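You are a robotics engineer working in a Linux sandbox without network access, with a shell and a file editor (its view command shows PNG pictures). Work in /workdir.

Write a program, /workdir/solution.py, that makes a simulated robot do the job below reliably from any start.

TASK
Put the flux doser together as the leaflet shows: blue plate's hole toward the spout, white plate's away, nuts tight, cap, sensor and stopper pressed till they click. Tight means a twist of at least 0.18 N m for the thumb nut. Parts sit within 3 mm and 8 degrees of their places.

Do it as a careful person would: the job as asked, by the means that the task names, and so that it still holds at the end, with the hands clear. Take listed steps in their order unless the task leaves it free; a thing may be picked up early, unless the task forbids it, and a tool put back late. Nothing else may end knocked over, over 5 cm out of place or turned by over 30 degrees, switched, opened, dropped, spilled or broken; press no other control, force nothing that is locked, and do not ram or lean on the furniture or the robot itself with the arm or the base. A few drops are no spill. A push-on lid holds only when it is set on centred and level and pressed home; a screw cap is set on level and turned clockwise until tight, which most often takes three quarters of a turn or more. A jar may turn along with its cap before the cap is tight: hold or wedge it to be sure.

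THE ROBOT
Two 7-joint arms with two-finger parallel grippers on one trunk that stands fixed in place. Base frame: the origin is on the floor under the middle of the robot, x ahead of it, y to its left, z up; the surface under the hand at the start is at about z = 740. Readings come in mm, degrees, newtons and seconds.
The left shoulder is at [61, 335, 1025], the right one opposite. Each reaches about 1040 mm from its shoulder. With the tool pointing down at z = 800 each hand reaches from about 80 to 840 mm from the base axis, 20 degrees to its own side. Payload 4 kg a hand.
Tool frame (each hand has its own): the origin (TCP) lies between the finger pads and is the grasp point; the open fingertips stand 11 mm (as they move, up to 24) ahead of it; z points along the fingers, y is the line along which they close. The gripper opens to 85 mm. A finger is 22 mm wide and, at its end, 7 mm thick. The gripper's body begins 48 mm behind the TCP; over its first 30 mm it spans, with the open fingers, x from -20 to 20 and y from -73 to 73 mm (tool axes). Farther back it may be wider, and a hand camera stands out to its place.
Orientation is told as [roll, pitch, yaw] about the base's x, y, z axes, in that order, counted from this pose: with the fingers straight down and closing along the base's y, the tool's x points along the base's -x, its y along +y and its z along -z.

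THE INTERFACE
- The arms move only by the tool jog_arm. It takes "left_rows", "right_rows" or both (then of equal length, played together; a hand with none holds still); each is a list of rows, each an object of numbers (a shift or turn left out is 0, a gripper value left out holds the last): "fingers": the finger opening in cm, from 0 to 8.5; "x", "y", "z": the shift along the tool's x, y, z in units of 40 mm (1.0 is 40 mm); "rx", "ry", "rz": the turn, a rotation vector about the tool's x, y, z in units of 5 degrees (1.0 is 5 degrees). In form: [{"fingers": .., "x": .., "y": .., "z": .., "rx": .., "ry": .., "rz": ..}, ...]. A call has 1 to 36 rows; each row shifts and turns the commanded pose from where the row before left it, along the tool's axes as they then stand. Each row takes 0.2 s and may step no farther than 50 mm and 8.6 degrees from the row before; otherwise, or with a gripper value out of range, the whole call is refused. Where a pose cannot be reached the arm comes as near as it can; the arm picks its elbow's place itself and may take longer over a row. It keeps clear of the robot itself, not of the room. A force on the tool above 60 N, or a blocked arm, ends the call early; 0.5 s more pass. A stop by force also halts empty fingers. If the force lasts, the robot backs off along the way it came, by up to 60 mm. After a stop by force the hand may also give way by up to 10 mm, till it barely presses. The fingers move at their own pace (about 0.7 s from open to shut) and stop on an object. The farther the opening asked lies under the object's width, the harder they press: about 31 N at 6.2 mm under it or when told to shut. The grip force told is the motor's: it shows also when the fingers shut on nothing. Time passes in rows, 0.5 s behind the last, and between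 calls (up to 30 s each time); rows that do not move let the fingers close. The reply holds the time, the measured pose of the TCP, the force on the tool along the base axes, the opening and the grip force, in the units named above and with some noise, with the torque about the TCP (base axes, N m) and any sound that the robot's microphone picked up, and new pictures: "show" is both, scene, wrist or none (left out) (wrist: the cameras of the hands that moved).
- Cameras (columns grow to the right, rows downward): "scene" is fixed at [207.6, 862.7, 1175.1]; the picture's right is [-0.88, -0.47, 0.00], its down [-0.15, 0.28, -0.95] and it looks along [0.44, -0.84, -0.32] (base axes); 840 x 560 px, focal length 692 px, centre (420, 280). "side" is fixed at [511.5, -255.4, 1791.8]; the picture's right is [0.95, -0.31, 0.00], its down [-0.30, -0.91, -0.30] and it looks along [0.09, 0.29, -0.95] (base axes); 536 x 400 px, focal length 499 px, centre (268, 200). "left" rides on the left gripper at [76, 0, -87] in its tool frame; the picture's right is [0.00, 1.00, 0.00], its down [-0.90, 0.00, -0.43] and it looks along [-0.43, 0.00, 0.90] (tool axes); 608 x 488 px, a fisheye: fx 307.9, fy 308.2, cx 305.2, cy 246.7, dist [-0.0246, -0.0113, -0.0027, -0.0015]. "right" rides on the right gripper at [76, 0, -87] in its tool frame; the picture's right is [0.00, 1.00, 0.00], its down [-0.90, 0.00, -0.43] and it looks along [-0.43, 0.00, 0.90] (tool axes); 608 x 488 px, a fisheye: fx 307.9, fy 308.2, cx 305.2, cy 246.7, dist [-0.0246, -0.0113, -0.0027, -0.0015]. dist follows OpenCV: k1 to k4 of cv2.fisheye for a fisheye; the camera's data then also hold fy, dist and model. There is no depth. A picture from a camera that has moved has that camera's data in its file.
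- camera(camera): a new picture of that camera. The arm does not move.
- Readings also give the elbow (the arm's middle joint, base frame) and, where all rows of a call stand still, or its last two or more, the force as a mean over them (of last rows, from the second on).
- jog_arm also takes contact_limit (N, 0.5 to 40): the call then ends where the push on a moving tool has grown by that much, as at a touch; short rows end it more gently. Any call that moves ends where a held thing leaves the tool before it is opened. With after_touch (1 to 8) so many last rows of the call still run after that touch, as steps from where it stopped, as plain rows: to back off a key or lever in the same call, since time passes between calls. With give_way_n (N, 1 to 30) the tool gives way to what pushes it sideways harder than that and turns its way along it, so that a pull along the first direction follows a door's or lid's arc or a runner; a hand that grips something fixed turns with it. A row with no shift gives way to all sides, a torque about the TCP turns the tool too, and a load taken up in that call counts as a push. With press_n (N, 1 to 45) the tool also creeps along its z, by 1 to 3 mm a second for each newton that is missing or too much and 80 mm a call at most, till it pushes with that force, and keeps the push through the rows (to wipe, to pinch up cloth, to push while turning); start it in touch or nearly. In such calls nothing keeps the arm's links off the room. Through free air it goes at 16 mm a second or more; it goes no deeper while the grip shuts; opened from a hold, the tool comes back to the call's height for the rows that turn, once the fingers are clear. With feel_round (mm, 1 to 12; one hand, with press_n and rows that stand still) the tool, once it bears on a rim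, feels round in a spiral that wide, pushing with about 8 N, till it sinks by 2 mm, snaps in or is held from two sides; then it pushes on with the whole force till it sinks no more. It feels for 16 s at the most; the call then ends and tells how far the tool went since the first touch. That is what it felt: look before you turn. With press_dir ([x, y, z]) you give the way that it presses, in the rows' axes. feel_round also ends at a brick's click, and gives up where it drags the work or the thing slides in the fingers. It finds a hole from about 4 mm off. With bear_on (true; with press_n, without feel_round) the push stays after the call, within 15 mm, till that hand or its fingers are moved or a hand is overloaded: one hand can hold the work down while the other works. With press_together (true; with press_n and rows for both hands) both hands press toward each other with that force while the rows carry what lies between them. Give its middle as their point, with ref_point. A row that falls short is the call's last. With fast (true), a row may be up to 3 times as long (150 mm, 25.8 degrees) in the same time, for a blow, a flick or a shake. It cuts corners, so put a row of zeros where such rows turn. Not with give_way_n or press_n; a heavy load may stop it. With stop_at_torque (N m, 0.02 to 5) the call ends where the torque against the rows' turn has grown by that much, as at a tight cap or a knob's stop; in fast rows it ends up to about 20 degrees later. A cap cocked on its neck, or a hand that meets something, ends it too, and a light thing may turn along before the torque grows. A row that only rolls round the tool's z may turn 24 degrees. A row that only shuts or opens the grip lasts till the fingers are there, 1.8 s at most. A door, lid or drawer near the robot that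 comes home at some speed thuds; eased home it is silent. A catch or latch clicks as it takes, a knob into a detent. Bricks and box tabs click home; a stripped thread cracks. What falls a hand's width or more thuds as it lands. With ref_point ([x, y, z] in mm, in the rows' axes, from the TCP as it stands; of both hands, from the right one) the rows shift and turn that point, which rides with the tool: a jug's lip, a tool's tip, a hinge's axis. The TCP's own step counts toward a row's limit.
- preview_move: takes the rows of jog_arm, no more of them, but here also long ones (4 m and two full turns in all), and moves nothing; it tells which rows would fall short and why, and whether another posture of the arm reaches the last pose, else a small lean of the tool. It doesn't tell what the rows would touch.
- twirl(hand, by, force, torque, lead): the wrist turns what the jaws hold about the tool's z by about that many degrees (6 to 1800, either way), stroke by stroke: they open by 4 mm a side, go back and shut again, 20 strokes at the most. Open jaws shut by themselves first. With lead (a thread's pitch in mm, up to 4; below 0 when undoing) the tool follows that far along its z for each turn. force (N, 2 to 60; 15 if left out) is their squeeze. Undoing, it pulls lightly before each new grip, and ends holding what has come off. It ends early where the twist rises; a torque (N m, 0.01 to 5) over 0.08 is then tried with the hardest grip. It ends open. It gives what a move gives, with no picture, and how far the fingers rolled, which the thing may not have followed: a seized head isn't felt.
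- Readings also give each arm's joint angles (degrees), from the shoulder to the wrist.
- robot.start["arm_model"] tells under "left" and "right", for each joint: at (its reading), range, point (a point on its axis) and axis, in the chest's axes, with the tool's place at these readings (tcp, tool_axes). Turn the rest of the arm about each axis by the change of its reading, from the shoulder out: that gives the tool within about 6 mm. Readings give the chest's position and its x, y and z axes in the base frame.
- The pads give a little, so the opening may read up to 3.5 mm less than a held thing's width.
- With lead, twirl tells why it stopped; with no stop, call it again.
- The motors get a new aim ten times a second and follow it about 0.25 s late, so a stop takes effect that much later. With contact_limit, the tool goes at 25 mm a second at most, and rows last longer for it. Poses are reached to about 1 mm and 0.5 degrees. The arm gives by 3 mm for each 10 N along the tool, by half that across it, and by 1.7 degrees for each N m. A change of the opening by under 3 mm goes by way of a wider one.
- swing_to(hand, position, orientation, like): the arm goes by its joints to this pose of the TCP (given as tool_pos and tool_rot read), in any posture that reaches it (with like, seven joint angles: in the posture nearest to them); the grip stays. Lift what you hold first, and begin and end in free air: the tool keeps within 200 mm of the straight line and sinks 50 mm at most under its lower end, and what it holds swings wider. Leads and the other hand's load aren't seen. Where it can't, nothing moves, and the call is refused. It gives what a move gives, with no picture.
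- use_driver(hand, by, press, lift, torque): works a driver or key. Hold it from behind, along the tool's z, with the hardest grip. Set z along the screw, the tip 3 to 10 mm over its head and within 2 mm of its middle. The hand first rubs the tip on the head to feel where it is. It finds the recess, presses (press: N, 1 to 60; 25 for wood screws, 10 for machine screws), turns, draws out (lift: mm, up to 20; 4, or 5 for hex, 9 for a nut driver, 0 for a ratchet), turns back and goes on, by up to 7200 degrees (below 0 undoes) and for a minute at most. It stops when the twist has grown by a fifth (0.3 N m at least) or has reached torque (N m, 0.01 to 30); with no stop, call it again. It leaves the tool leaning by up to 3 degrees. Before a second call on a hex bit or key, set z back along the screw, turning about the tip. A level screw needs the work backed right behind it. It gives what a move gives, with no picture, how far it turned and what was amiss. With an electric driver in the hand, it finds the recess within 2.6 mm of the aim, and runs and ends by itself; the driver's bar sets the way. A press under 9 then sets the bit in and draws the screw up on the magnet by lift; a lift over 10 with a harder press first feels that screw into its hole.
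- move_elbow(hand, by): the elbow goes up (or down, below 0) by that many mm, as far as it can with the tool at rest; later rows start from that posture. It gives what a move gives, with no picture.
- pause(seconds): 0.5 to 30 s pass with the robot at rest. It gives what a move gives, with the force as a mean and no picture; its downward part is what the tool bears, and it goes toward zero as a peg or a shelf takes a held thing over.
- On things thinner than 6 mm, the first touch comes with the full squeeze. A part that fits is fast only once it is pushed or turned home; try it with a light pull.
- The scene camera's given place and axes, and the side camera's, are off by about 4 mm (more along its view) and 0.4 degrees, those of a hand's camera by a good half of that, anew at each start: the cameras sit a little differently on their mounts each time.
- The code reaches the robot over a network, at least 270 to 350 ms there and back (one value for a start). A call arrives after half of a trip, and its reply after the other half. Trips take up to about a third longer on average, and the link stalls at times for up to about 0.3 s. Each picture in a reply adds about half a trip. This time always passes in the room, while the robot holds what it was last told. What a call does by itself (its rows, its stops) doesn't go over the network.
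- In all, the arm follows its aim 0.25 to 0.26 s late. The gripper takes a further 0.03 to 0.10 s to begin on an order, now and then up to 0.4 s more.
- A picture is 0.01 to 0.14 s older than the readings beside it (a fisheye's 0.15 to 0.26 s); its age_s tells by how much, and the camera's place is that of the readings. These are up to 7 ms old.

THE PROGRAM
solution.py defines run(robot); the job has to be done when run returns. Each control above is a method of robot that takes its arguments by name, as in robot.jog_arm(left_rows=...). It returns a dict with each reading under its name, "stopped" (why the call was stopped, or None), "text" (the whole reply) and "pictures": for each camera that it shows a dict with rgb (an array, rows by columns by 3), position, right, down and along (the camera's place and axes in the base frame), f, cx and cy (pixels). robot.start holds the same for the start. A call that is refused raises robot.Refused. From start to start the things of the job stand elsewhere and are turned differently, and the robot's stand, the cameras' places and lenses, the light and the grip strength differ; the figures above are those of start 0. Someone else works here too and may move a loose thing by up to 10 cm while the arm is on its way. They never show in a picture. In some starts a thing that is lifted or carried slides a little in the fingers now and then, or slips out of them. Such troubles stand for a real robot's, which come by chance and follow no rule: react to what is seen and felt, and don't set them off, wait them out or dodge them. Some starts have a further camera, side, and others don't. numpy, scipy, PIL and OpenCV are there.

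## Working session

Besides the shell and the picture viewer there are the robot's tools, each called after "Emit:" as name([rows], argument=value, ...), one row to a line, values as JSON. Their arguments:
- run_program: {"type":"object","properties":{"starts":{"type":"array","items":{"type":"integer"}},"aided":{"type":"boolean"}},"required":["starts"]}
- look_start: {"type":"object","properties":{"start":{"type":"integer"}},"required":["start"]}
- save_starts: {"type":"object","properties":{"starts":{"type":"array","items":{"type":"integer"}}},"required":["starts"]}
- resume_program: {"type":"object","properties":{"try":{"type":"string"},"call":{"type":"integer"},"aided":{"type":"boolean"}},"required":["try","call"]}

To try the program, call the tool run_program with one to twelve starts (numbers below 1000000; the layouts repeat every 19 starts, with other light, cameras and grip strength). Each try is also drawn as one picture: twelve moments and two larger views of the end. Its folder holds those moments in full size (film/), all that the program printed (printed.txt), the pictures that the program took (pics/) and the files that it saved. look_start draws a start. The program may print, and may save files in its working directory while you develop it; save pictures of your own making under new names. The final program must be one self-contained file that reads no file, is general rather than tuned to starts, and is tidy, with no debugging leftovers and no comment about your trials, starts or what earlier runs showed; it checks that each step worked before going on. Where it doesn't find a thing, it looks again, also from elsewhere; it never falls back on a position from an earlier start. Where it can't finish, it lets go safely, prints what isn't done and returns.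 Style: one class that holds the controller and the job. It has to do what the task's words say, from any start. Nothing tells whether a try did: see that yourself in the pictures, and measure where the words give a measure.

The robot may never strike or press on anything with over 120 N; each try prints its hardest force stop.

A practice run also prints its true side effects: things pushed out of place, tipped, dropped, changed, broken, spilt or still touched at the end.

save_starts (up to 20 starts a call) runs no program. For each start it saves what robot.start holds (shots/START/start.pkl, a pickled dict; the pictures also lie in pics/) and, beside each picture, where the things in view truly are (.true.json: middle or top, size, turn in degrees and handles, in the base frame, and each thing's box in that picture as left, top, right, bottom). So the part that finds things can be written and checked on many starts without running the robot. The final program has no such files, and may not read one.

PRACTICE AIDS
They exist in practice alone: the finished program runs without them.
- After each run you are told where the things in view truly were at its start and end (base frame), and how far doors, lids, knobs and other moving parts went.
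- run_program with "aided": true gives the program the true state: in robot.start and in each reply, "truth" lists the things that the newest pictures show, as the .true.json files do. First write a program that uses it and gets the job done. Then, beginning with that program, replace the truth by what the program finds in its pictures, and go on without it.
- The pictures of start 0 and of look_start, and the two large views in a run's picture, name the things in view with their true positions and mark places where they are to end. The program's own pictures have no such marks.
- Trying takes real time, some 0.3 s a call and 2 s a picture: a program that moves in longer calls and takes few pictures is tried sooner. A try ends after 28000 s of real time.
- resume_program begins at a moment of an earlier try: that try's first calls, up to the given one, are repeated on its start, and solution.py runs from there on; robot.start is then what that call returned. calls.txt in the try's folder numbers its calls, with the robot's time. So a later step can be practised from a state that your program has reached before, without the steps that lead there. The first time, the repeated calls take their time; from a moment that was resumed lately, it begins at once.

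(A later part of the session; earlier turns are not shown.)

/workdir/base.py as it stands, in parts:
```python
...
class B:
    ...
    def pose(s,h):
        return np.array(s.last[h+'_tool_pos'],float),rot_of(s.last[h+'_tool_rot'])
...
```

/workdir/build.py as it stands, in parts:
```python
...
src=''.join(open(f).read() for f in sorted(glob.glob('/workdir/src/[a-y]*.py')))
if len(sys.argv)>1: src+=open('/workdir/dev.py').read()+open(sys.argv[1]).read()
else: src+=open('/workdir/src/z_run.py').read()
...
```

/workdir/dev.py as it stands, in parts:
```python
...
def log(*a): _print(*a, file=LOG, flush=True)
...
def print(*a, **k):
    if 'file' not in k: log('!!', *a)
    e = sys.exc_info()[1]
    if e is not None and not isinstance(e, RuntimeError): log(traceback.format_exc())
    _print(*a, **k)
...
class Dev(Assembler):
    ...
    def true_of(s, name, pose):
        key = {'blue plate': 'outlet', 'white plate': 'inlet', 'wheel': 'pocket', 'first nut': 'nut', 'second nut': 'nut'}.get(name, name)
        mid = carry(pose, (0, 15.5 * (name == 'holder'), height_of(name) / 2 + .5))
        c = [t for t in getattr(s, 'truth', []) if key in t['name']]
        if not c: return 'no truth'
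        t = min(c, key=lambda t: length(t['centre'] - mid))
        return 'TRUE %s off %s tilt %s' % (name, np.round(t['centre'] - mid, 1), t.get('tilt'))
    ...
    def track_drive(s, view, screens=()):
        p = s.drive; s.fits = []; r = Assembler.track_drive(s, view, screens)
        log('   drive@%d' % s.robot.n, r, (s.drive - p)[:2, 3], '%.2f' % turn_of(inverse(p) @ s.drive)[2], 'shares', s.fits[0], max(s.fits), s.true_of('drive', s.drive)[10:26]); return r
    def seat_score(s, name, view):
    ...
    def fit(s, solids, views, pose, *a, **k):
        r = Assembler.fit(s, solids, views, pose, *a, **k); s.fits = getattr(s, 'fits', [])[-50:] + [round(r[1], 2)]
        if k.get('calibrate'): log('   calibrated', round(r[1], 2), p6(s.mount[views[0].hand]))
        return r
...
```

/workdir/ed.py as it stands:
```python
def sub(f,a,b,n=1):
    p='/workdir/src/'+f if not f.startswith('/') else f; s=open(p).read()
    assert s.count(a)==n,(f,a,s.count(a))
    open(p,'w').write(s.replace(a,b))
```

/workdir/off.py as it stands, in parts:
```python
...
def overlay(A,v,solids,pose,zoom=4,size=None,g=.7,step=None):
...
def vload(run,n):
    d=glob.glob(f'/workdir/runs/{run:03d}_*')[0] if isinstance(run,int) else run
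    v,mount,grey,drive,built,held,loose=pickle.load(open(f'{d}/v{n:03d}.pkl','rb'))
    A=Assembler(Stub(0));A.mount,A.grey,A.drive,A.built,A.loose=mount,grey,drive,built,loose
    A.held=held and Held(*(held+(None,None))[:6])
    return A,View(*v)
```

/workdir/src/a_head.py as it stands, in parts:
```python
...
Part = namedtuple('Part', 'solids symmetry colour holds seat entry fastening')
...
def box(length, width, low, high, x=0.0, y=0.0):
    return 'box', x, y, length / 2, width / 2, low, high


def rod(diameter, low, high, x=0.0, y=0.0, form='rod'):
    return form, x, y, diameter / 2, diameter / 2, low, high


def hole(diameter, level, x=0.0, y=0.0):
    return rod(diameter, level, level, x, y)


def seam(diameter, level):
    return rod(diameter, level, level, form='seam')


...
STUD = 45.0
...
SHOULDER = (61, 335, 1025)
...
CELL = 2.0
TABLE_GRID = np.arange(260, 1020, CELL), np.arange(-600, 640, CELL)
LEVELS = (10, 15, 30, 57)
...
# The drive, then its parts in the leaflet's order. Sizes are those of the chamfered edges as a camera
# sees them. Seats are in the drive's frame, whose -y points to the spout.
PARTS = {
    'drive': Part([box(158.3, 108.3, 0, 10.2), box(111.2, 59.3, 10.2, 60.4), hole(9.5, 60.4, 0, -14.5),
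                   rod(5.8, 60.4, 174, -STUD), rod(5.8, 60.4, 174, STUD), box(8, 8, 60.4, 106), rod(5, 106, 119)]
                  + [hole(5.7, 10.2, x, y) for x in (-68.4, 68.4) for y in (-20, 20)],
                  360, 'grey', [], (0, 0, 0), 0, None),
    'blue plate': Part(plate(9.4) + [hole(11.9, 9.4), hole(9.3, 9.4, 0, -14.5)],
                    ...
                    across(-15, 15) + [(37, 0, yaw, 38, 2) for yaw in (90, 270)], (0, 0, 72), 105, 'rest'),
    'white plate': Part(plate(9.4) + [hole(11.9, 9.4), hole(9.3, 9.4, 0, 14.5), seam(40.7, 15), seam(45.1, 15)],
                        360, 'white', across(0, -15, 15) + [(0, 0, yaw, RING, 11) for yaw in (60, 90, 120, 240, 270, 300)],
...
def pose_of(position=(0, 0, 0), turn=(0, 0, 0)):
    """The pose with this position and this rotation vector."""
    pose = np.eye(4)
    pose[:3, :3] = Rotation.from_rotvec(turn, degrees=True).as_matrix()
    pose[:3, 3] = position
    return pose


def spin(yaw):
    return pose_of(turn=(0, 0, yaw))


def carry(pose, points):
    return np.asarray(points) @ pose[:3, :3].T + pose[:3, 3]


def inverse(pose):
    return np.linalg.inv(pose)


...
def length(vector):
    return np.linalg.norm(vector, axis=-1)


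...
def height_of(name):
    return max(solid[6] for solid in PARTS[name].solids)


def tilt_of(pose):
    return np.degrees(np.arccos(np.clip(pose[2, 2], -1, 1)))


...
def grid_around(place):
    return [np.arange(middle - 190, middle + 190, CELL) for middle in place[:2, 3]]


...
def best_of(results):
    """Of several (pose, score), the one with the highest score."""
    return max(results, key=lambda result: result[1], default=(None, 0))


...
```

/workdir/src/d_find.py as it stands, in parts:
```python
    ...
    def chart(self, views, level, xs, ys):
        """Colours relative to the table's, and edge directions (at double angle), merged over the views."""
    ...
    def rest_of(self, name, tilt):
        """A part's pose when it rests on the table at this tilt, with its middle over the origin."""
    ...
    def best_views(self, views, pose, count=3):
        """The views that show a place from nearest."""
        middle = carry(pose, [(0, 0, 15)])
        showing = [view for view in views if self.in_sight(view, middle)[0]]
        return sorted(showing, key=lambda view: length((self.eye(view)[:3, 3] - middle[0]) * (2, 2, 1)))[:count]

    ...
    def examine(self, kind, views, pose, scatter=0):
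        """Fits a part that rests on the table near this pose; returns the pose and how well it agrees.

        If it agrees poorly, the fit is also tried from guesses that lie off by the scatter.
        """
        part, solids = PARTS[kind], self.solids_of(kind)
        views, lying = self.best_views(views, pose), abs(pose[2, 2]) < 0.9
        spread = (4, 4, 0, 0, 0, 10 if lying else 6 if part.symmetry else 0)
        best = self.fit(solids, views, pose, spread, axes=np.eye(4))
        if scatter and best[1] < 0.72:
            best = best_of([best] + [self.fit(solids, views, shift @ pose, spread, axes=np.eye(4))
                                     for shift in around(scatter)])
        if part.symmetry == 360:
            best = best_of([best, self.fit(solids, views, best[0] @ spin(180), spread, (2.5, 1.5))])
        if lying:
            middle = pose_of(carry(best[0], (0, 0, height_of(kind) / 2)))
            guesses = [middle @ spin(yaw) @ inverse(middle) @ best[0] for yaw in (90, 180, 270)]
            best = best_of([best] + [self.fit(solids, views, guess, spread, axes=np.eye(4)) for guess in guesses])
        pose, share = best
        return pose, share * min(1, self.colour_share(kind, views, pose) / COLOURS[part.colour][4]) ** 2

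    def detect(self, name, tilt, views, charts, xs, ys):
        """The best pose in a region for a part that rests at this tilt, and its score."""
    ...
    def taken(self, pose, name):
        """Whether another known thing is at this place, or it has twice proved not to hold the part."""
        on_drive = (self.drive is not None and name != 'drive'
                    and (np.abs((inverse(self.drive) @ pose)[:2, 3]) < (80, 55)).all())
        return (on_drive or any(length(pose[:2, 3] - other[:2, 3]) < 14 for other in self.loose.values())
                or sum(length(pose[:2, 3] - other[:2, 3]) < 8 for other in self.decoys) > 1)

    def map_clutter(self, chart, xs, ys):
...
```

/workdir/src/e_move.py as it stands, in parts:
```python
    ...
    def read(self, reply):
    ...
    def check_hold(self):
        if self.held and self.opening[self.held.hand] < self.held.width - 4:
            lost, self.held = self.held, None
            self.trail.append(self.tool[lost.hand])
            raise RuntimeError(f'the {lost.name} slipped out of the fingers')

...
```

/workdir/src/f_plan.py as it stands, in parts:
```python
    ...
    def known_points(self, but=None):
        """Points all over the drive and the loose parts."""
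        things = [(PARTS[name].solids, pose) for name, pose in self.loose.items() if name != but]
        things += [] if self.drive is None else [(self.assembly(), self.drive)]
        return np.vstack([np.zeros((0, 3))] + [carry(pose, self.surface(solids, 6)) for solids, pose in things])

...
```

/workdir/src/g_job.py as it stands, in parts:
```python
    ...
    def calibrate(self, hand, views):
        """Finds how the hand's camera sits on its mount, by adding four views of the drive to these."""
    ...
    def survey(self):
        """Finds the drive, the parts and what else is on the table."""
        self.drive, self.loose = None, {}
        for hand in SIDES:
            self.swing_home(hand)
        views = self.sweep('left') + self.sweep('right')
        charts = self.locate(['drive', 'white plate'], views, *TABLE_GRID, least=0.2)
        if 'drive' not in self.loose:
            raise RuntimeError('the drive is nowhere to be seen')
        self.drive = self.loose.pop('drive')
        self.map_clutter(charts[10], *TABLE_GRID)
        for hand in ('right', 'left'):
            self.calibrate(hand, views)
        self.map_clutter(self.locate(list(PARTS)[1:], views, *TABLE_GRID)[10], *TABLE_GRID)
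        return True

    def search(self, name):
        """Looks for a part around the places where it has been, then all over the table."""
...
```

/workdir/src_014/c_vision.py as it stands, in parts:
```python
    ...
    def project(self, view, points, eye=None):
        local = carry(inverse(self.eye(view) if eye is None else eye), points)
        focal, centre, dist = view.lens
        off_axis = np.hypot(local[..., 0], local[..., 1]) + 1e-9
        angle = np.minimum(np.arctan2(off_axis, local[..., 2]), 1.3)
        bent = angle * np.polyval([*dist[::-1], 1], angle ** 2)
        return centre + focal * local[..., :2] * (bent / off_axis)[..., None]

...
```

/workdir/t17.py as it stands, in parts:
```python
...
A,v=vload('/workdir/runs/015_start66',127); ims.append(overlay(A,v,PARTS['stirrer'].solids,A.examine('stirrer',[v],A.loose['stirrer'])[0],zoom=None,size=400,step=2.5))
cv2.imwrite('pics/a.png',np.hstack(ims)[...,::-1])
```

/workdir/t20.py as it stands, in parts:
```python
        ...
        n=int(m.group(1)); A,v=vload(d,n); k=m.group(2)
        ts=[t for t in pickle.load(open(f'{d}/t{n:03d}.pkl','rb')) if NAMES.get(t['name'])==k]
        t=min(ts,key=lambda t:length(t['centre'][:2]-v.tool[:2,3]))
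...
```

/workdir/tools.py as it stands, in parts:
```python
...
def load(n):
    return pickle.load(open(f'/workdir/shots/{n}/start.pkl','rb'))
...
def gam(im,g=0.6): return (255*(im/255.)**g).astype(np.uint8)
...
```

```bash
cd /workdir; cp -r src src_015; cat > /tmp/e1.py <<'EOF'
import sys; sys.path.insert(0,'/workdir')
from ed import sub
sub('/workdir/dev.py',"p = s.drive; s.fits = []; r =","p = s.drive; s.fits = []; r =")
sub('/workdir/dev.py',"'shares', s.fits[0], max(s.fits), s.true_of('drive'","'shares', s.fits[:1], max(s.fits, default=None), s.true_of('drive'")
sub('a_head.py',"""    'drive': Part([box(158.3, 108.3, 0, 10.2), box(111.2, 59.3, 10.2, 60.4), hole(9.5, 60.4, 0, -14.5),
                   rod(5.8, 60.4, 174, -STUD), rod(5.8, 60.4, 174, STUD), box(8, 8, 60.4, 106), rod(5, 106, 119)]
                  + [hole(5.7, 10.2, x, y) for x in (-68.4, 68.4) for y in (-20, 20)],
""","""    'drive': Part([box(158.3, 108.3, 0, 10.2), *[hole(5.7, 10.2, x, y) for x in (-68.4, 68.4) for y in (-20, 20)],
                   box(111.2, 59.3, 10.2, 60.4), rod(5.8, 60.4, 174, -STUD), rod(5.8, 60.4, 174, STUD),
                   box(8, 8, 60.4, 106), rod(5, 106, 119), hole(9.5, 60.4, 0, -14.5)],
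""")
sub('a_head.py',"[hole(11.9, 9.4), hole(9.3, 9.4, 0, 14.5), seam(40.7, 15), seam(45.1, 15)]","[hole(11.9, 9.4), seam(40.7, 15), seam(45.1, 15), hole(9.3, 9.4, 0, 14.5)]")
sub('a_head.py',"""# sees them. Seats are in the drive's frame, whose -y points to the spout.
""","""# sees them. Seats are in the drive's frame, whose -y points to the spout. Where it matters which way
# round a part is, its last solid is the hole that tells.
""")
sub('d_find.py',"""            best = best_of([best, self.fit(solids, views, best[0] @ spin(180), spread, (2.5, 1.5))])
""","""            ways = [self.fit(part.solids[-1:], views, way, (0.7, 0.7, 0, 0, 0, 0), (2.5, 1.5), screens=[(solids, way)])
                    for way in (best[0], best[0] @ spin(180))]
            best = self.fit(solids, views, best_of(ways)[0], spread, (4, 2.5, 1.5))
""")
sub('g_job.py',"""            self.calibrate(hand, views)
        self.map""","""            self.calibrate(hand, views)
        self.drive = self.examine('drive', views, self.drive)[0]
        self.map""")
sub('e_move.py',"self.opening[self.held.hand] < self.held.width - 4:","self.opening[self.held.hand] < 8:")
sub('a_head.py',"np.arange(260, 1020, CELL)","np.arange(180, 1020, CELL)")
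EOF
python3 /tmp/e1.py; grep -h "detect@" runs/015_*/log.txt runs/014_*/log.txt | grep -v "@[0-4][0-9] " | awk '{print}' | sed 's/  */ /g' | cut -c1-120 | awk '{for(i=1;i<=NF;i++) if($i ~ /^0\.[0-9][0-9]$/){ if($i>0.33) print; break}}' | head -150
```

```text
 detect@56 blue plate 0 0.93 [392.87 6.99] TRUE blue plate off [-0.9 1. -0.2] tilt 0
 detect@125 stirrer 0 0.71 [786.34 192.31] TRUE stirrer off [-1.3 0.7 0. ] tilt 180
 detect@125 stirrer 90 0.59 [869.06 140.34] TRUE stirrer off [-84.1 60.7 -6.3] tilt 180
 detect@125 stirrer 180 0.70 [786.02 192.12] TRUE stirrer off [-1. 0.9 1. ] tilt 180
 detect@135 stirrer 0 0.78 [621.19 59.97] TRUE stirrer off [-1.2 1. 0. ] tilt 180
 detect@135 stirrer 90 0.37 [798.72 -32.08] TRUE stirrer off [-170.8 91.9 -6.3] tilt 180
 detect@135 stirrer 180 0.78 [620.94 59.71] TRUE stirrer off [-0.9 1.3 1. ] tilt 180
 detect@56 blue plate 0 0.93 [458.7 44.59] TRUE blue plate off [ 0.3 0.4 -0.2] tilt 0
 detect@97 white plate 0 0.83 [612.97 49.31] TRUE white plate off [ 0. -0.3 0. ] tilt 0
 detect@129 holder 0 0.91 [388.35 -67.43] TRUE holder off [-0.1 0.2 0. ] tilt 0
 detect@91 stirrer 0 0.84 [472.96 338.96] TRUE stirrer off [2. 0. 0.] tilt 0
 detect@107 stirrer 90 0.53 [532.61 13.38] TRUE stirrer off [-282.9 29.6 -6.3] tilt 180
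 detect@134 stirrer 90 0.37 [ 859.47 -139.75] TRUE stirrer off [-609.2 182.7 -6.3] tilt 180
 detect@146 stirrer 90 0.38 [596.17 1.57] TRUE stirrer off [-346.5 25.4 -6.3] tilt 180
 detect@146 stirrer 180 0.39 [626.21 43.18] TRUE stirrer off [-376.2 -8.2 1. ] tilt 180
 detect@174 stirrer 90 0.51 [ 969.25 -535.86] TRUE stirrer off [-724. 564.4 -6.3] tilt 180
 detect@181 stirrer 90 0.51 [ 827.05 -456.97] TRUE stirrer off [-580.9 485. -6.3] tilt 180
 detect@181 stirrer 180 0.35 [ 886.04 -460.37] TRUE stirrer off [-636. 495.4 1. ] tilt 180
 detect@183 stirrer 90 0.44 [1127.98 -472.16] TRUE stirrer off [-876.5 499.3 -6.3] tilt 180
 detect@190 stirrer 90 0.51 [ 993.07 -553.34] TRUE stirrer off [-748.4 582.3 -6.3] tilt 180
 detect@192 stirrer 90 0.53 [1087.4 -491.29] TRUE stirrer off [-837.3 534.3 -6.3] tilt 180
 detect@200 stirrer 90 0.53 [ 954.46 -483.81] TRUE stirrer off [-707.9 511.6 -6.3] tilt 180
 detect@202 stirrer 90 0.43 [ 923.3 -542.25] TRUE stirrer off [-674.9 569.4 -6.3] tilt 180
 detect@210 stirrer 90 0.56 [1063.36 -522.75] TRUE stirrer off [-815.7 550.1 -6.3] tilt 180
 detect@212 stirrer 90 0.58 [1099.87 -457.6 ] TRUE stirrer off [-851.5 500.4 -6.3] tilt 180
 detect@219 stirrer 90 0.47 [ 951.13 -349.41] TRUE stirrer off [-701.3 392.4 -6.3] tilt 180
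 detect@221 stirrer 90 0.53 [1101.21 -493.74] TRUE stirrer off [-850.7 536.7 -6.3] tilt 180
 detect@230 stirrer 90 0.51 [ 955.54 -484.54] TRUE stirrer off [-709. 512.3 -6.3] tilt 180
 detect@232 stirrer 90 0.42 [ 925.58 -542.48] TRUE stirrer off [-677.3 569.7 -6.3] tilt 180
 detect@240 stirrer 90 0.51 [1096.44 -532.82] TRUE stirrer off [-848.8 560.2 -6.3] tilt 180
 detect@242 stirrer 90 0.54 [1102.3 -457.51] TRUE stirrer off [-853.9 500.3 -6.3] tilt 180
 detect@249 stirrer 90 0.49 [ 995.53 -556.18] TRUE stirrer off [-751. 585.4 -6.3] tilt 180
 detect@251 stirrer 90 0.51 [1125.1 -496.25] TRUE stirrer off [-874.3 539.2 -6.3] tilt 180
 detect@52 stopper 0 0.39 [690.74 250.51] TRUE stopper off [-0.7 -3.5 -2.7] tilt 109
 detect@52 stopper 108 0.57 [692.71 260.46] TRUE stopper off [0.6 0.1 0.5] tilt 109
 detect@54 stopper 0 0.47 [690.86 251.32] TRUE stopper off [-0.9 -4.3 -2.7] tilt 109
 detect@54 stopper 108 0.63 [692.95 260.92] TRUE stopper off [ 0.6 -0.4 0.5] tilt 109
 detect@64 stopper 0 0.82 [695.23 255.37] TRUE stopper off [ 0.8 -0.4 0.3] tilt 0
 detect@64 stopper 108 0.38 [697.01 247.51] TRUE stopper off [ 1.8 -6.2 3.5] tilt 0
 detect@76 first nut 0 0.63 [ 508.69 -302.55] TRUE first nut off [ 2.3 -1.5 2.6] tilt 47
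 detect@76 first nut 47 0.71 [ 510.79 -309.35] TRUE first nut off [ 1.7 -0.6 -0.6] tilt 47
 detect@76 first nut 90 0.45 [ 615.07 -171. ] TRUE first nut off [-104.4 -124.6 -1.9] tilt 47
 detect@76 first nut 180 0.52 [ 507.79 -304.68] TRUE first nut off [3.2 0.7 3.6] tilt 47
 detect@88 first nut 0 0.81 [ 409.35 -255.78] TRUE first nut off [ 0.6 -0.2 -0.4] tilt 0
 detect@88 first nut 47 0.56 [ 406.44 -262.82] TRUE first nut off [ 1.3 1.1 -3.6] tilt 0
 detect@88 first nut 90 0.37 [ 237.68 -157.02] TRUE first nut off [ 164.4 -101.9 -4.9] tilt 0
 detect@88 first nut 180 0.46 [ 409.18 -257.08] TRUE first nut off [0.8 1.1 0.6] tilt 0
 detect@99 cap 0 0.53 [519.91 -31.25] TRUE cap off [1.1 0.2 0. ] tilt 87
 detect@99 cap 90 0.74 [517.78 -37.65] TRUE cap off [ 0.8 -1. 0.2] tilt 87
 detect@99 cap 180 0.60 [520.34 -30.38] TRUE cap off [ 0.7 -0.6 1. ] tilt 87
 detect@110 cap 0 0.53 [394.72 105.89] TRUE cap off [ 0.3 -0.9 0. ] tilt 88
 detect@110 cap 90 0.66 [392.64 98.2 ] TRUE cap off [ 0.4 -1. 0.2] tilt 88
 detect@110 cap 180 0.54 [394.19 105.12] TRUE cap off [ 0.8 -0.1 1. ] tilt 88
 detect@120 cap 0 0.80 [395.12 105.42] TRUE cap off [ 0.9 -0.4 -1. ] tilt 0
 detect@120 cap 90 0.54 [387.49 104.21] TRUE cap off [ 0.5 0.8 -0.8] tilt 0
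 detect@120 cap 180 0.73 [395.09 104.69] TRUE cap off [0.9 0.3 0. ] tilt 0
 detect@129 sensor 0 0.36 [ 531.62 -287.82] TRUE sensor off [ 0.4 2.8 -19.8] tilt 90
 detect@129 sensor 90 0.62 [ 530.33 -310.68] TRUE sensor off [ 0.5 -3.1 0. ] tilt 90
 detect@139 sensor 0 0.66 [ 499.92 -194.53] TRUE sensor off [ 1.1 -0.5 0.2] tilt 0
 detect@147 second nut 0 0.63 [ 602.61 -225.72] TRUE second nut off [-0.6 -1.3 2.6] tilt 47
 detect@147 second nut 47 0.87 [ 595.54 -228.81] TRUE second nut off [ 0.8 -0.6 -0.6] tilt 47
 detect@147 second nut 90 0.59 [ 625.24 -186.68] TRUE second nut off [-22.9 -48.7 -1.9] tilt 47
 detect@147 second nut 180 0.51 [ 602.13 -226.31] TRUE second nut off [-0.1 -0.7 3.6] tilt 47
 detect@157 second nut 0 0.79 [ 423.59 -165.09] TRUE second nut off [ 1.4 -0.9 -0.4] tilt 0
 detect@157 second nut 47 0.59 [ 422.68 -172.68] TRUE second nut off [ 1.5 0.6 -3.6] tilt 0
 detect@157 second nut 90 0.44 [479.22 -89.93] TRUE second nut off [-47.6 -81.3 -4.9] tilt 0
 detect@157 second nut 180 0.46 [ 423.28 -166.44] TRUE second nut off [1.7 0.4 0.6] tilt 0
 detect@165 barrel 0 0.34 [ 673.23 -294.3 ] TRUE barrel off [-9.2 -2.7 -1.5] tilt 90
 detect@165 barrel 90 0.40 [ 701.58 -139.21] TRUE barrel off [ -65.1 -157.6 0.2] tilt 90
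 detect@167 barrel 0 0.34 [ 667.83 -301.63] TRUE barrel off [-3.8 4.6 -1.5] tilt 90
 detect@167 barrel 90 0.57 [ 664.59 -323.67] TRUE barrel off [ 0.3 -0.9 0.2] tilt 90
 detect@177 barrel 0 0.69 [544.7 -14.58] TRUE barrel off [ 1.3 -0.4 -0.5] tilt 180
 detect@177 barrel 90 0.52 [518.25 5.06] TRUE barrel off [ 27. -47.6 1.2] tilt 180
 detect@186 stirrer 0 0.82 [654.2 194.96] TRUE stirrer off [ 0.8 -1. 0. ] tilt 0
 detect@186 stirrer 90 0.56 [735.76 156.44] TRUE stirrer off [-84.2 44.8 -6.3] tilt 0
 detect@186 stirrer 180 0.75 [654.17 194.36] TRUE stirrer off [ 0.8 -0.4 1. ] tilt 0
 detect@74 housing 0 0.92 [363.19 228.29] TRUE housing off [-0.2 -0.3 -0.2] tilt 0
 detect@53 cap 0 0.46 [445.89 -37.77] TRUE cap off [1.1 0.8 0. ] tilt 88
 detect@53 cap 90 0.65 [451.05 -31.9 ] TRUE cap off [0.9 1.2 0.2] tilt 88
 detect@53 cap 180 0.50 [445.54 -37.41] TRUE cap off [1.5 0.4 1. ] tilt 88
 detect@70 cap 0 0.47 [439.3 -45.36] TRUE cap off [1.7 1.4 0. ] tilt 88
 detect@70 cap 90 0.53 [441.01 -38.15] TRUE cap off [0.8 2.1 0.2] tilt 88
 detect@70 cap 180 0.52 [439.03 -45.05] TRUE cap off [2. 1.1 1. ] tilt 88
 detect@72 cap 0 0.39 [440.39 -45.49] TRUE cap off [0.6 1.5 0. ] tilt 88
 detect@72 cap 90 0.62 [438.54 -52.57] TRUE cap off [0.2 0.9 0.2] tilt 88
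 detect@72 cap 180 0.45 [440.16 -45.35] TRUE cap off [0.8 1.3 1. ] tilt 88
 detect@82 cap 0 0.75 [439.53 -60.86] TRUE cap off [ 0.5 0.9 -1. ] tilt 0
 detect@82 cap 90 0.50 [439.92 -53.47] TRUE cap off [ 0.5 1.5 -0.8] tilt 0
 detect@82 cap 180 0.70 [438.87 -60.64] TRUE cap off [1.1 0.6 0. ] tilt 0
 detect@92 first nut 0 0.83 [ 449.36 -183.06] TRUE first nut off [-0.4 1.1 -0.4] tilt 0
 detect@92 first nut 47 0.56 [ 450.1 -190.94] TRUE first nut off [-0.5 2.8 -3.6] tilt 0
 detect@92 first nut 180 0.50 [ 449.69 -183.82] TRUE first nut off [-0.7 1.8 0.6] tilt 0
 detect@100 barrel 90 0.53 [ 648.06 -205.74] TRUE barrel off [ 7.2 -0. 0.2] tilt 90
 detect@102 barrel 90 0.40 [ 753. -179.68] TRUE barrel off [-44.3 -12.6 0.2] tilt 90
 detect@129 barrel 90 0.36 [ 328.48 -295.45] TRUE barrel off [353.7 124. 0.2] tilt 90
 detect@136 barrel 0 0.34 [ 682.89 -197.14] TRUE barrel off [-0.9 -1.9 -1.5] tilt 90
 detect@136 barrel 90 0.64 [ 689.98 -225.48] TRUE barrel off [-1.1 -0.2 0.2] tilt 90
 detect@146 barrel 0 0.67 [605.88 -75.06] TRUE barrel off [ 0.1 0.1 -0.5] tilt 0
 detect@146 barrel 90 0.44 [484.88 30.06] TRUE barrel off [ 121.2 -132.6 1.2] tilt 0
 detect@156 stopper 0 0.39 [606.23 -14.69] TRUE stopper off [-2.2 3.7 -2.7] tilt 109
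 detect@156 stopper 108 0.54 [606.37 -24.84] TRUE stopper off [0. 0.1 0.5] tilt 109
 detect@158 stopper 0 0.36 [606.3 -14.91] TRUE stopper off [-2.3 3.9 -2.7] tilt 109
 detect@158 stopper 108 0.55 [607.04 -26.09] TRUE stopper off [-0.5 1.3 0.5] tilt 109
 detect@172 stopper 108 0.54 [527.53 -67.59] TRUE stopper off [0.6 0.6 0.5] tilt 108
 detect@174 stopper 0 0.36 [519.4 -62.82] TRUE stopper off [-3.4 2.8 -2.7] tilt 108
 detect@174 stopper 108 0.55 [527.67 -67.68] TRUE stopper off [0.5 0.8 0.5] tilt 108
 detect@185 stopper 0 0.85 [515.83 -60.25] TRUE stopper off [0.2 0.2 0.3] tilt 0
 detect@185 stopper 108 0.41 [514.89 -50.91] TRUE stopper off [-0.5 4.8 3.5] tilt 0
 detect@194 stirrer 0 0.59 [635.53 91.79] TRUE stirrer off [-2.5 1.2 5. ] tilt 28
 detect@194 stirrer 90 0.41 [814.61 3.7 ] TRUE stirrer off [-183. 81.4 -1.3] tilt 28
 detect@194 stirrer 180 0.60 [634.35 92.11] TRUE stirrer off [-1.3 0.9 6. ] tilt 28
 detect@202 sensor 0 0.36 [457.62 185.59] TRUE sensor off [ -0.6 10.4 -19.8] tilt 90
 detect@202 sensor 90 0.59 [455.09 221.03] TRUE sensor off [-0.3 3.7 0. ] tilt 90
 detect@204 sensor 90 0.57 [454.96 221.53] TRUE sensor off [-0.1 3.2 0. ] tilt 90
 detect@214 sensor 0 0.52 [440.95 209.75] TRUE sensor off [0.1 0.3 0.2] tilt 0
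 detect@216 sensor 0 0.55 [440.59 209.97] TRUE sensor off [0.4 0. 0.2] tilt 0
 detect@86 housing 0 0.79 [658.14 122.66] TRUE housing off [-0.1 -0.7 -0.2] tilt 0
 detect@107 white plate 0 0.81 [671.71 265.53] TRUE white plate off [ 0.3 -0.5 0. ] tilt 0
 detect@148 barrel 0 0.58 [ 719.24 -247.95] TRUE barrel off [-0.2 -2.1 -0.5] tilt 0
 detect@148 barrel 90 0.42 [ 693.4 -264.72] TRUE barrel off [-1.4 9.1 1.2] tilt 0
 detect@54 housing 0 0.67 [378.84 164.47] TRUE housing off [ 1.2 0.5 -0.2] tilt 0
 detect@64 sensor 0 0.38 [ 431.33 -262.12] TRUE sensor off [ -2.3 7.1 -19.8] tilt 90
 detect@64 sensor 90 0.65 [ 441.27 -279.03] TRUE sensor off [ 1.6 -1.2 0. ] tilt 90
 detect@74 sensor 0 0.57 [ 438.71 -241.34] TRUE sensor off [1.3 0.3 0.2] tilt 0
 detect@83 stopper 0 0.49 [736.95 258.27] TRUE stopper off [ 5.1 1.7 -2.7] tilt 109
 detect@83 stopper 107 0.67 [728.1 254.05] TRUE stopper off [1.1 0.2 0.6] tilt 109
 detect@83 stopper 67 0.45 [727.98 254.71] TRUE stopper off [ 1.4 0.3 -1.8] tilt 109
 detect@90 stopper 0 0.50 [735.45 262.89] TRUE stopper off [ 4.5 1.1 -2.7] tilt 108
 detect@90 stopper 107 0.63 [725.79 259.98] TRUE stopper off [0.6 0.5 0.6] tilt 108
 detect@90 stopper 67 0.52 [726.12 261.58] TRUE stopper off [ 0.4 0.9 -1.8] tilt 108
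 detect@97 stopper 0 0.41 [735.29 263.62] TRUE stopper off [ 4.7 1.4 -2.7] tilt 108
 detect@97 stopper 107 0.60 [725.55 260.89] TRUE stopper off [0.8 0.7 0.6] tilt 108
 detect@97 stopper 67 0.61 [726.26 262.18] TRUE stopper off [ 0.3 1. -1.8] tilt 108
 detect@107 stopper 0 0.39 [683.22 248.64] TRUE stopper off [-4.2 5.4 -2.7] tilt 108
 detect@107 stopper 107 0.61 [664.04 254.12] TRUE stopper off [0.9 0.2 0.6] tilt 108
 detect@107 stopper 67 0.63 [665.31 254.66] TRUE stopper off [ 0.2 0.7 -1.8] tilt 108
 detect@122 first nut 0 0.53 [427.64 -98.39] TRUE first nut off [2.4 1.4 2.6] tilt 47
 detect@122 first nut 90 0.35 [554.78 -3.86] TRUE first nut off [-124.1 -101.5 -1.9] tilt 47
 detect@122 first nut 180 0.50 [428.58 -99.48] TRUE first nut off [1.4 2.5 3.6] tilt 47
 detect@138 cap 0 0.62 [422.14 8.27] TRUE cap off [ 0.9 0.7 -1. ] tilt 180
 detect@138 cap 90 0.49 [421.89 15.88] TRUE cap off [ 1. 1.1 -0.8] tilt 180
 detect@138 cap 180 0.83 [421.85 8.34] TRUE cap off [1.2 0.7 0. ] tilt 180
 detect@150 cap 0 0.44 [435.54 1.54] TRUE cap off [1.5 0.5 0. ] tilt 90
 detect@150 cap 90 0.58 [442.77 1.13] TRUE cap off [2.2 1. 0.2] tilt 90
 detect@150 cap 180 0.49 [434.96 1.64] TRUE cap off [2. 0.4 1. ] tilt 90
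 detect@54 housing 0 0.84 [680.42 299.56] TRUE housing off [-0.4 0.4 -0.2] tilt 0
 detect@131 stirrer 90 0.40 [ 598.16 -173.58] TRUE stirrer off [-183.7 -61.4 -0.3] tilt 90
 detect@136 stirrer 90 0.59 [ 589.86 -154.04] TRUE stirrer off [-166.9 -88.7 -0.3] tilt 90
 detect@141 stirrer 90 0.52 [587.63 -86.92] TRUE stirrer off [-164.6 -155.9 -0.3] tilt 90
 detect@146 stirrer 0 0.34 [503.22 -52.07] TRUE stirrer off [ -88.2 -190.9 6. ] tilt 90
```

View /workdir/start0/pics/000_scene.png

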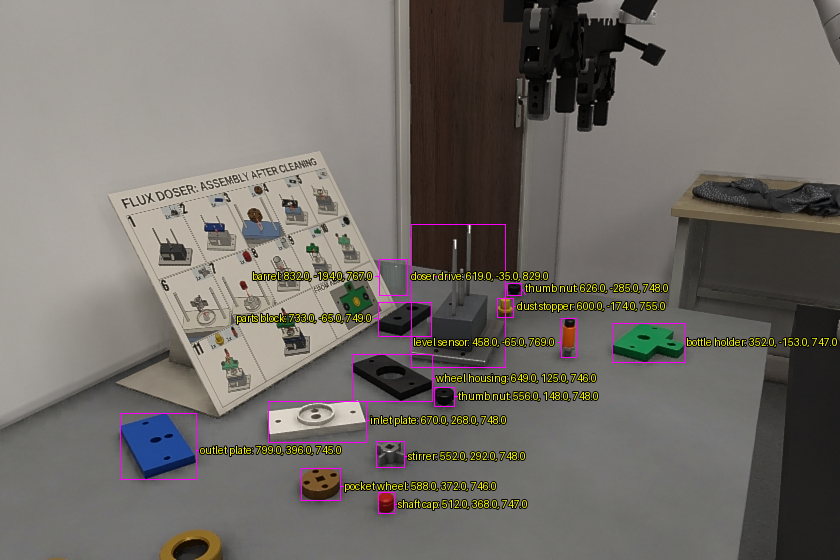

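```bash
cd /workdir; export OMP_NUM_THREADS=1 OPENBLAS_NUM_THREADS=1; grep -l "TRUE stirrer.*tilt \(90\|28\|180\)" runs/01[45]_*/log.txt; for f in $(grep -l "TRUE stirrer.*tilt \(90\|28\|180\)" runs/01[45]_*/log.txt); do echo $f; grep "stirrer 90 " $f | head -4 | cut -c1-110; done
cat > t21.py <<'EOF'
from off import *
import re
ims=[]
for d,n in [(72,107),(72,146),(66,125),(66,135),(73,186),(75,194)]+[(None,131),(None,136),(None,141)]:
    d=glob.glob('/workdir/runs/015_start%d'%d)[0] if d else [f[:-8] for f in glob.glob('/workdir/runs/014_*/log.txt') if 'detect@131 stirrer 90' in open(f).read()][0]
    m=re.search(r'detect@%d stirrer 90 (\S+) \[\s*(\S+)\s+(\S+)\s*\]'%n,open(d+'/log.txt').read())
    if not m: print('none',d,n); continue
    A,v=vload(d,n); p=pose_of((float(m.group(2)),float(m.group(3)),0))@A.rest_of('stirrer',90)
    ns=[k for k in sorted(int(f[-7:-4]) for f in glob.glob(d+'/v*.pkl')) if n-30<k<=n]
    vs=A.best_views([vload(d,k)[1] for k in ns],p)
    im=overlay(A,vs[0],PARTS['stirrer'].solids,p,zoom=2.5,size=330); cv2.putText(im,'%s %d %s'%(d[-2:],n,m.group(1)),(5,20),0,.6,(255,255,0),2); ims.append(im)
while len(ims)%3: ims.append(ims[0]*0)
cv2.imwrite('pics/a.png',np.vstack([np.hstack(ims[i:i+3]) for i in range(0,len(ims),3)])[...,::-1])
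EOF
python3 t21.py
```

```text
runs/014_start54/log.txt
runs/014_start57/log.txt
runs/015_start66/log.txt
runs/015_start72/log.txt
runs/015_start75/log.txt
runs/014_start54/log.txt
   detect@131 stirrer 90 0.40 [ 598.16 -173.58] TRUE stirrer off [-183.7  -61.4   -0.3] tilt 90
   detect@136 stirrer 90 0.59 [ 589.86 -154.04] TRUE stirrer off [-166.9  -88.7   -0.3] tilt 90
   detect@141 stirrer 90 0.52 [587.63 -86.92] TRUE stirrer off [-164.6 -155.9   -0.3] tilt 90
   detect@146 stirrer 90 0.46 [597.45 -46.02] TRUE stirrer off [-182.8 -189.    -0.3] tilt 90
runs/014_start57/log.txt
   detect@251 stirrer 90 0.37 [651.86 291.78] TRUE stirrer off [-144.9  -72.6   -6.3] tilt 180
   detect@259 stirrer 90 0.42 [790.5  278.53] TRUE stirrer off [ -49.5 -195.4   -6.3] tilt 0
runs/015_start66/log.txt
   detect@125 stirrer 90 0.59 [869.06 140.34] TRUE stirrer off [-84.1  60.7  -6.3] tilt 180
   detect@135 stirrer 90 0.37 [798.72 -32.08] TRUE stirrer off [-170.8   91.9   -6.3] tilt 180
runs/015_start72/log.txt
   detect@103 stirrer 90 0.33 [493.77 160.33] TRUE stirrer off [-251.7 -124.3   -6.3] tilt 180
   detect@105 stirrer 90 0.31 [519.93 167.26] TRUE stirrer off [-269.8 -140.3   -6.3] tilt 180
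   detect@107 stirrer 90 0.53 [532.61  13.38] TRUE stirrer off [-282.9   29.6   -6.3] tilt 180
   detect@109 stirrer 90 0.33 [529.7   13.29] TRUE stirrer off [-280.1   29.7   -6.3] tilt 180
runs/015_start75/log.txt
   detect@194 stirrer 90 0.41 [814.61   3.7 ] TRUE stirrer off [-183.    81.4   -1.3] tilt 28
```

View /workdir/pics/a.png

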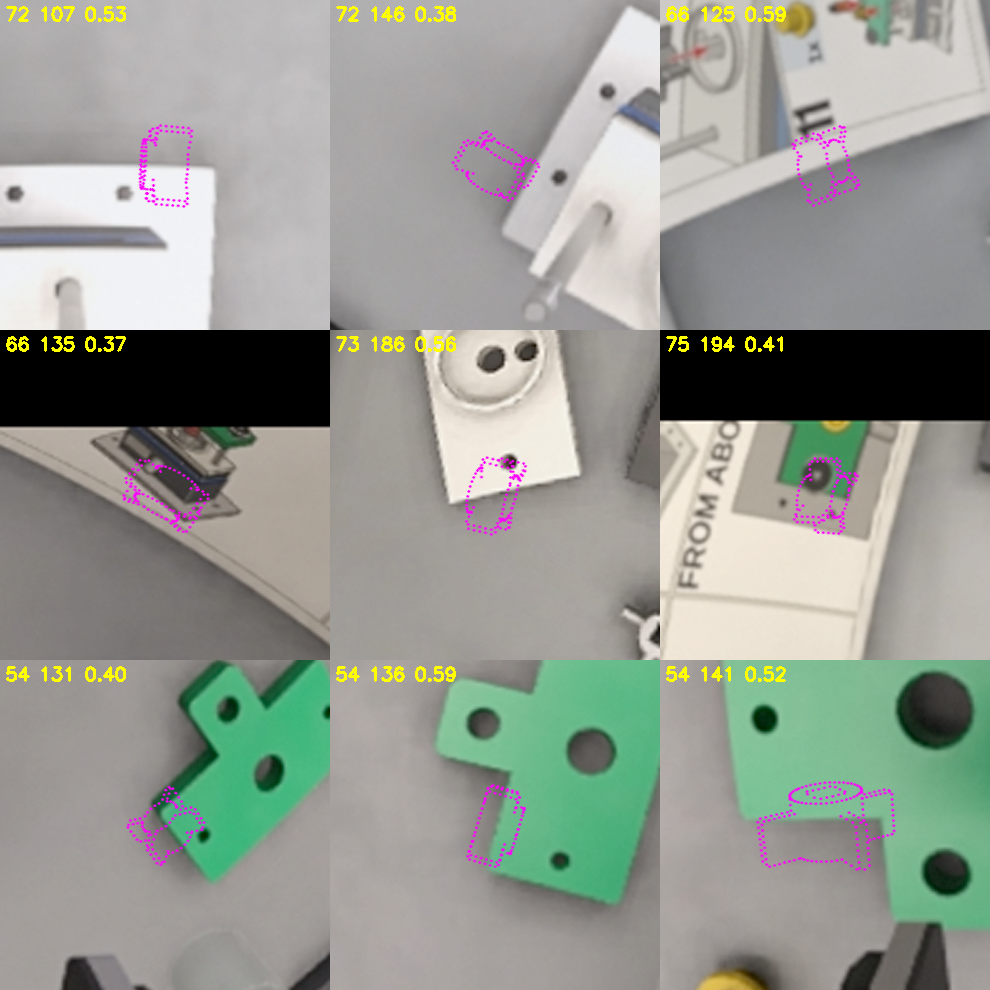

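```bash
cd /workdir; export OMP_NUM_THREADS=1 OPENBLAS_NUM_THREADS=1; cat > t22.py <<'EOF'
from off import *
import re
ims=[]
for d,ns in [('runs/015_start75',(194,196,198)),('runs/014_start54',(131,136,141,146))]:
  for n in sorted(int(f[-7:-4]) for f in glob.glob(d+'/v*.pkl')):
    if not ns[0]-3<=n<=ns[-1]: continue
    A,v=vload(d,n)
    try: t=[t for t in pickle.load(open(f'{d}/t{n:03d}.pkl','rb')) if t['name']=='stirrer'][0]
    except Exception as e: print(n,'none'); continue
    print(d,n,{k:t[k] for k in t if k not in('name','box')})
    c=A.project(v,np.array([t['centre']]))[0]; z=4; S=330
    M=np.array([[z,0,S/2-z*c[0]],[0,z,S/2-z*c[1]]]); im=gam(cv2.warpAffine(v.image,M,(S,S),flags=cv2.INTER_CUBIC),.7).copy()
    cv2.putText(im,'%s %d'%(d[-2:],n),(5,20),0,.6,(255,255,0),2); ims.append(im)
ims=ims[:9]
while len(ims)%3: ims.append(ims[0]*0)
cv2.imwrite('pics/a.png',np.vstack([np.hstack(ims[i:i+3]) for i in range(0,len(ims),3)])[...,::-1])
EOF
python3 t22.py
```

```text
runs/015_start75 194 {'centre': [633.0, 93.0, 753.0], 'size': [38.0, 38.0, 16.0], 'yaw': 121.0, 'tilt': 28, 'foot_top_z': [733.0, 773.0]}
runs/015_start75 196 {'centre': [633.0, 93.0, 753.0], 'size': [38.0, 38.0, 16.0], 'yaw': 121.0, 'tilt': 28, 'foot_top_z': [733.0, 773.0]}
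runs/014_start54 131 {'centre': [415.0, -243.0, 754.0], 'size': [38.0, 38.0, 16.0], 'yaw': 155.0, 'tilt': 90, 'foot_top_z': [728.0, 781.0]}
runs/014_start54 133 {'centre': [415.0, -243.0, 754.0], 'size': [38.0, 38.0, 16.0], 'yaw': 155.0, 'tilt': 90, 'foot_top_z': [728.0, 781.0]}
runs/014_start54 136 {'centre': [415.0, -243.0, 754.0], 'size': [38.0, 38.0, 16.0], 'yaw': 155.0, 'tilt': 90, 'foot_top_z': [728.0, 781.0]}
runs/014_start54 138 {'centre': [415.0, -243.0, 754.0], 'size': [38.0, 38.0, 16.0], 'yaw': 155.0, 'tilt': 90, 'foot_top_z': [728.0, 781.0]}
runs/014_start54 141 {'centre': [415.0, -243.0, 754.0], 'size': [38.0, 38.0, 16.0], 'yaw': 155.0, 'tilt': 90, 'foot_top_z': [728.0, 781.0]}
runs/014_start54 143 {'centre': [415.0, -243.0, 754.0], 'size': [38.0, 38.0, 16.0], 'yaw': 155.0, 'tilt': 90, 'foot_top_z': [728.0, 781.0]}
runs/014_start54 146 {'centre': [415.0, -243.0, 754.0], 'size': [38.0, 38.0, 16.0], 'yaw': 155.0, 'tilt': 90, 'foot_top_z': [728.0, 781.0]}
```

View /workdir/pics/a.png

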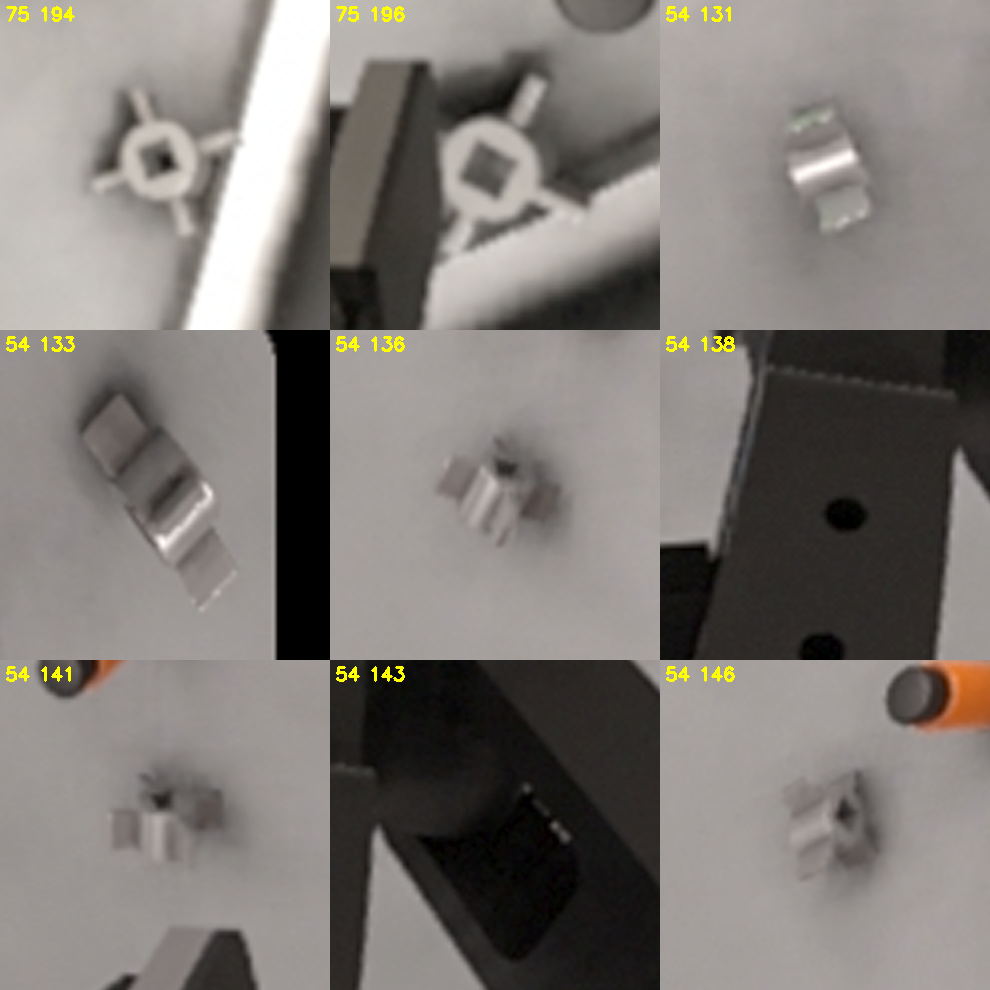

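```bash
cd /workdir; export OMP_NUM_THREADS=1 OPENBLAS_NUM_THREADS=1; cat > /tmp/e2.py <<'EOF'
import sys; sys.path.insert(0,'/workdir')
from ed import sub
sub('d_find.py','''        """Whether another known thing is at this place, or it has twice proved not to hold the part."""
        on_drive = (self.drive is not None and name != 'drive'
                    and (np.abs((inverse(self.drive) @ pose)[:2, 3]) < (80, 55)).all())
        return (on_drive or any(length(pose[:2, 3] - other[:2, 3]) < 14 for other in self.loose.values())
                or sum(length(pose[:2, 3] - other[:2, 3]) < 8 for other in self.decoys) > 1)
''','''        """Whether a place is out of reach, holds another thing, or has twice proved not to hold the part."""
        middle = carry(pose, (0, 0, height_of(name) / 2))[:2]
        others = np.vstack([self.known_points(name), self.clutter if tilt_of(pose) > 5 else self.clutter[:0]])
        return (length(np.abs(middle) - SHOULDER[:2]) > 900 or (length(others[:, :2] - middle) < 7).any()
                or sum(length(pose[:2, 3] - other[:2, 3]) < 8 for other in self.decoys) > 1)
''')
sub('f_plan.py','''        """Points all over the drive and the loose parts."""''','''        """Points all over the drive and the loose parts, but for one."""''')
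sub('f_plan.py',"things += [] if self.drive is None else","things += [] if self.drive is None or but == 'drive' else")
EOF
python3 /tmp/e2.py; cat > t23.py <<'EOF'
from off import *
import re
def state(d,n):
    f=max((f for f in glob.glob(d+'/state_*.pkl') if int(f.split('_')[-1][:-4])<=n),key=lambda f:int(f.split('_')[-1][:-4])); return pickle.load(open(f,'rb'))
for d,sets in [('runs/014_start54',[(131,),(131,133),(136,),(141,),(146,),(136,141)]),('runs/015_start66',[(125,),(135,)]),('runs/015_start72',[(107,),(107,109)]),('runs/015_start75',[(194,)])]:
  for ns in sets:
    A,v=vload(d,ns[-1]); vs=[vload(d,n)[1] for n in ns]; A.clutter=state(d,ns[0])['clutter']; A.loose.pop('stirrer',None)
    t=[t for t in pickle.load(open(f'{d}/t{ns[0]:03d}.pkl','rb')) if t['name']=='stirrer'][0]
    xs,ys=grid_around(pose_of(np.add(t['centre'],(30,30,0))))
    charts={l:A.chart(vs,l,xs,ys) for l in LEVELS}; out=[]
    for tilt in (0,90,180):
        p,s=A.detect('stirrer',tilt,vs,charts,xs,ys)
        out.append('%d: %.2f %s'%(tilt,s,None if p is None else np.round(carry(p,(0,0,7.5))-t['centre'],1)))
    print(d[-2:],ns,'true tilt',t['tilt'],*out)
EOF
python3 t23.py
```

```text
54 (131,) true tilt 90 0: 0.26 [130.7 196.3  -6.5] 90: 0.43 [199.6  62.7   0.3] 180: 0.25 [ 85.6 188.2  -6.5]
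54 (131, 133) true tilt 90 0: 0.26 [ 85.5 188.8  -6.5] 90: 0.26 [-18.2 188.9   0.3] 180: 0.25 [ 85.6 188.2  -6.5]
54 (136,) true tilt 90 0: 0.24 [-152.9   49.4   -6.5] 90: 0.60 [167.3  88.9   0.3] 180: 0.24 [109.7 175.9  -6.5]
54 (141,) true tilt 90 0: 0.28 [-152.6  138.5   -6.5] 90: 0.48 [165.1 160.5   0.3] 180: 0.32 [ 85.9 199.1  -6.5]
54 (146,) true tilt 90 0: 0.29 [-2.2 28.9 -6.5] 90: 0.49 [204.7 190.6   0.3] 180: 0.32 [ 87.9 197.8  -6.5]
54 (136, 141) true tilt 90 0: 0.30 [ 88.1 197.4  -6.5] 90: 0.51 [164.9 156.3   0.3] 180: 0.32 [ 86.2 199.1  -6.5]
66 (125,) true tilt 180 0: 0.72 [ 1.3 -0.7 -0.5] 90: 0.56 [111.  -60.1   6.3] 180: 0.70 [ 1.  -0.9 -0.5]
66 (135,) true tilt 180 0: 0.78 [ 1.2 -1.  -0.5] 90: 0.31 [ -35.9 -121.1    6.3] 180: 0.78 [ 0.9 -1.3 -0.5]
72 (107,) true tilt 180 0: 0.67 [-1.5 -0.8 -0.5] 90: 0.37 [13.7 10.6  6.3] 180: 0.51 [ 1.  -1.6 -0.5]
72 (107, 109) true tilt 180 0: 0.65 [-1.1 -0.7 -0.5] 90: 0.31 [24.3 -5.3  6.3] 180: 0.54 [-0.6 -0.2 -0.5]
75 (194,) true tilt 28 0: 0.59 [ 2.5 -1.2 -5.5] 90: 0.40 [ -4.8 191.8   1.3] 180: 0.60 [ 1.3 -0.9 -5.5]
```

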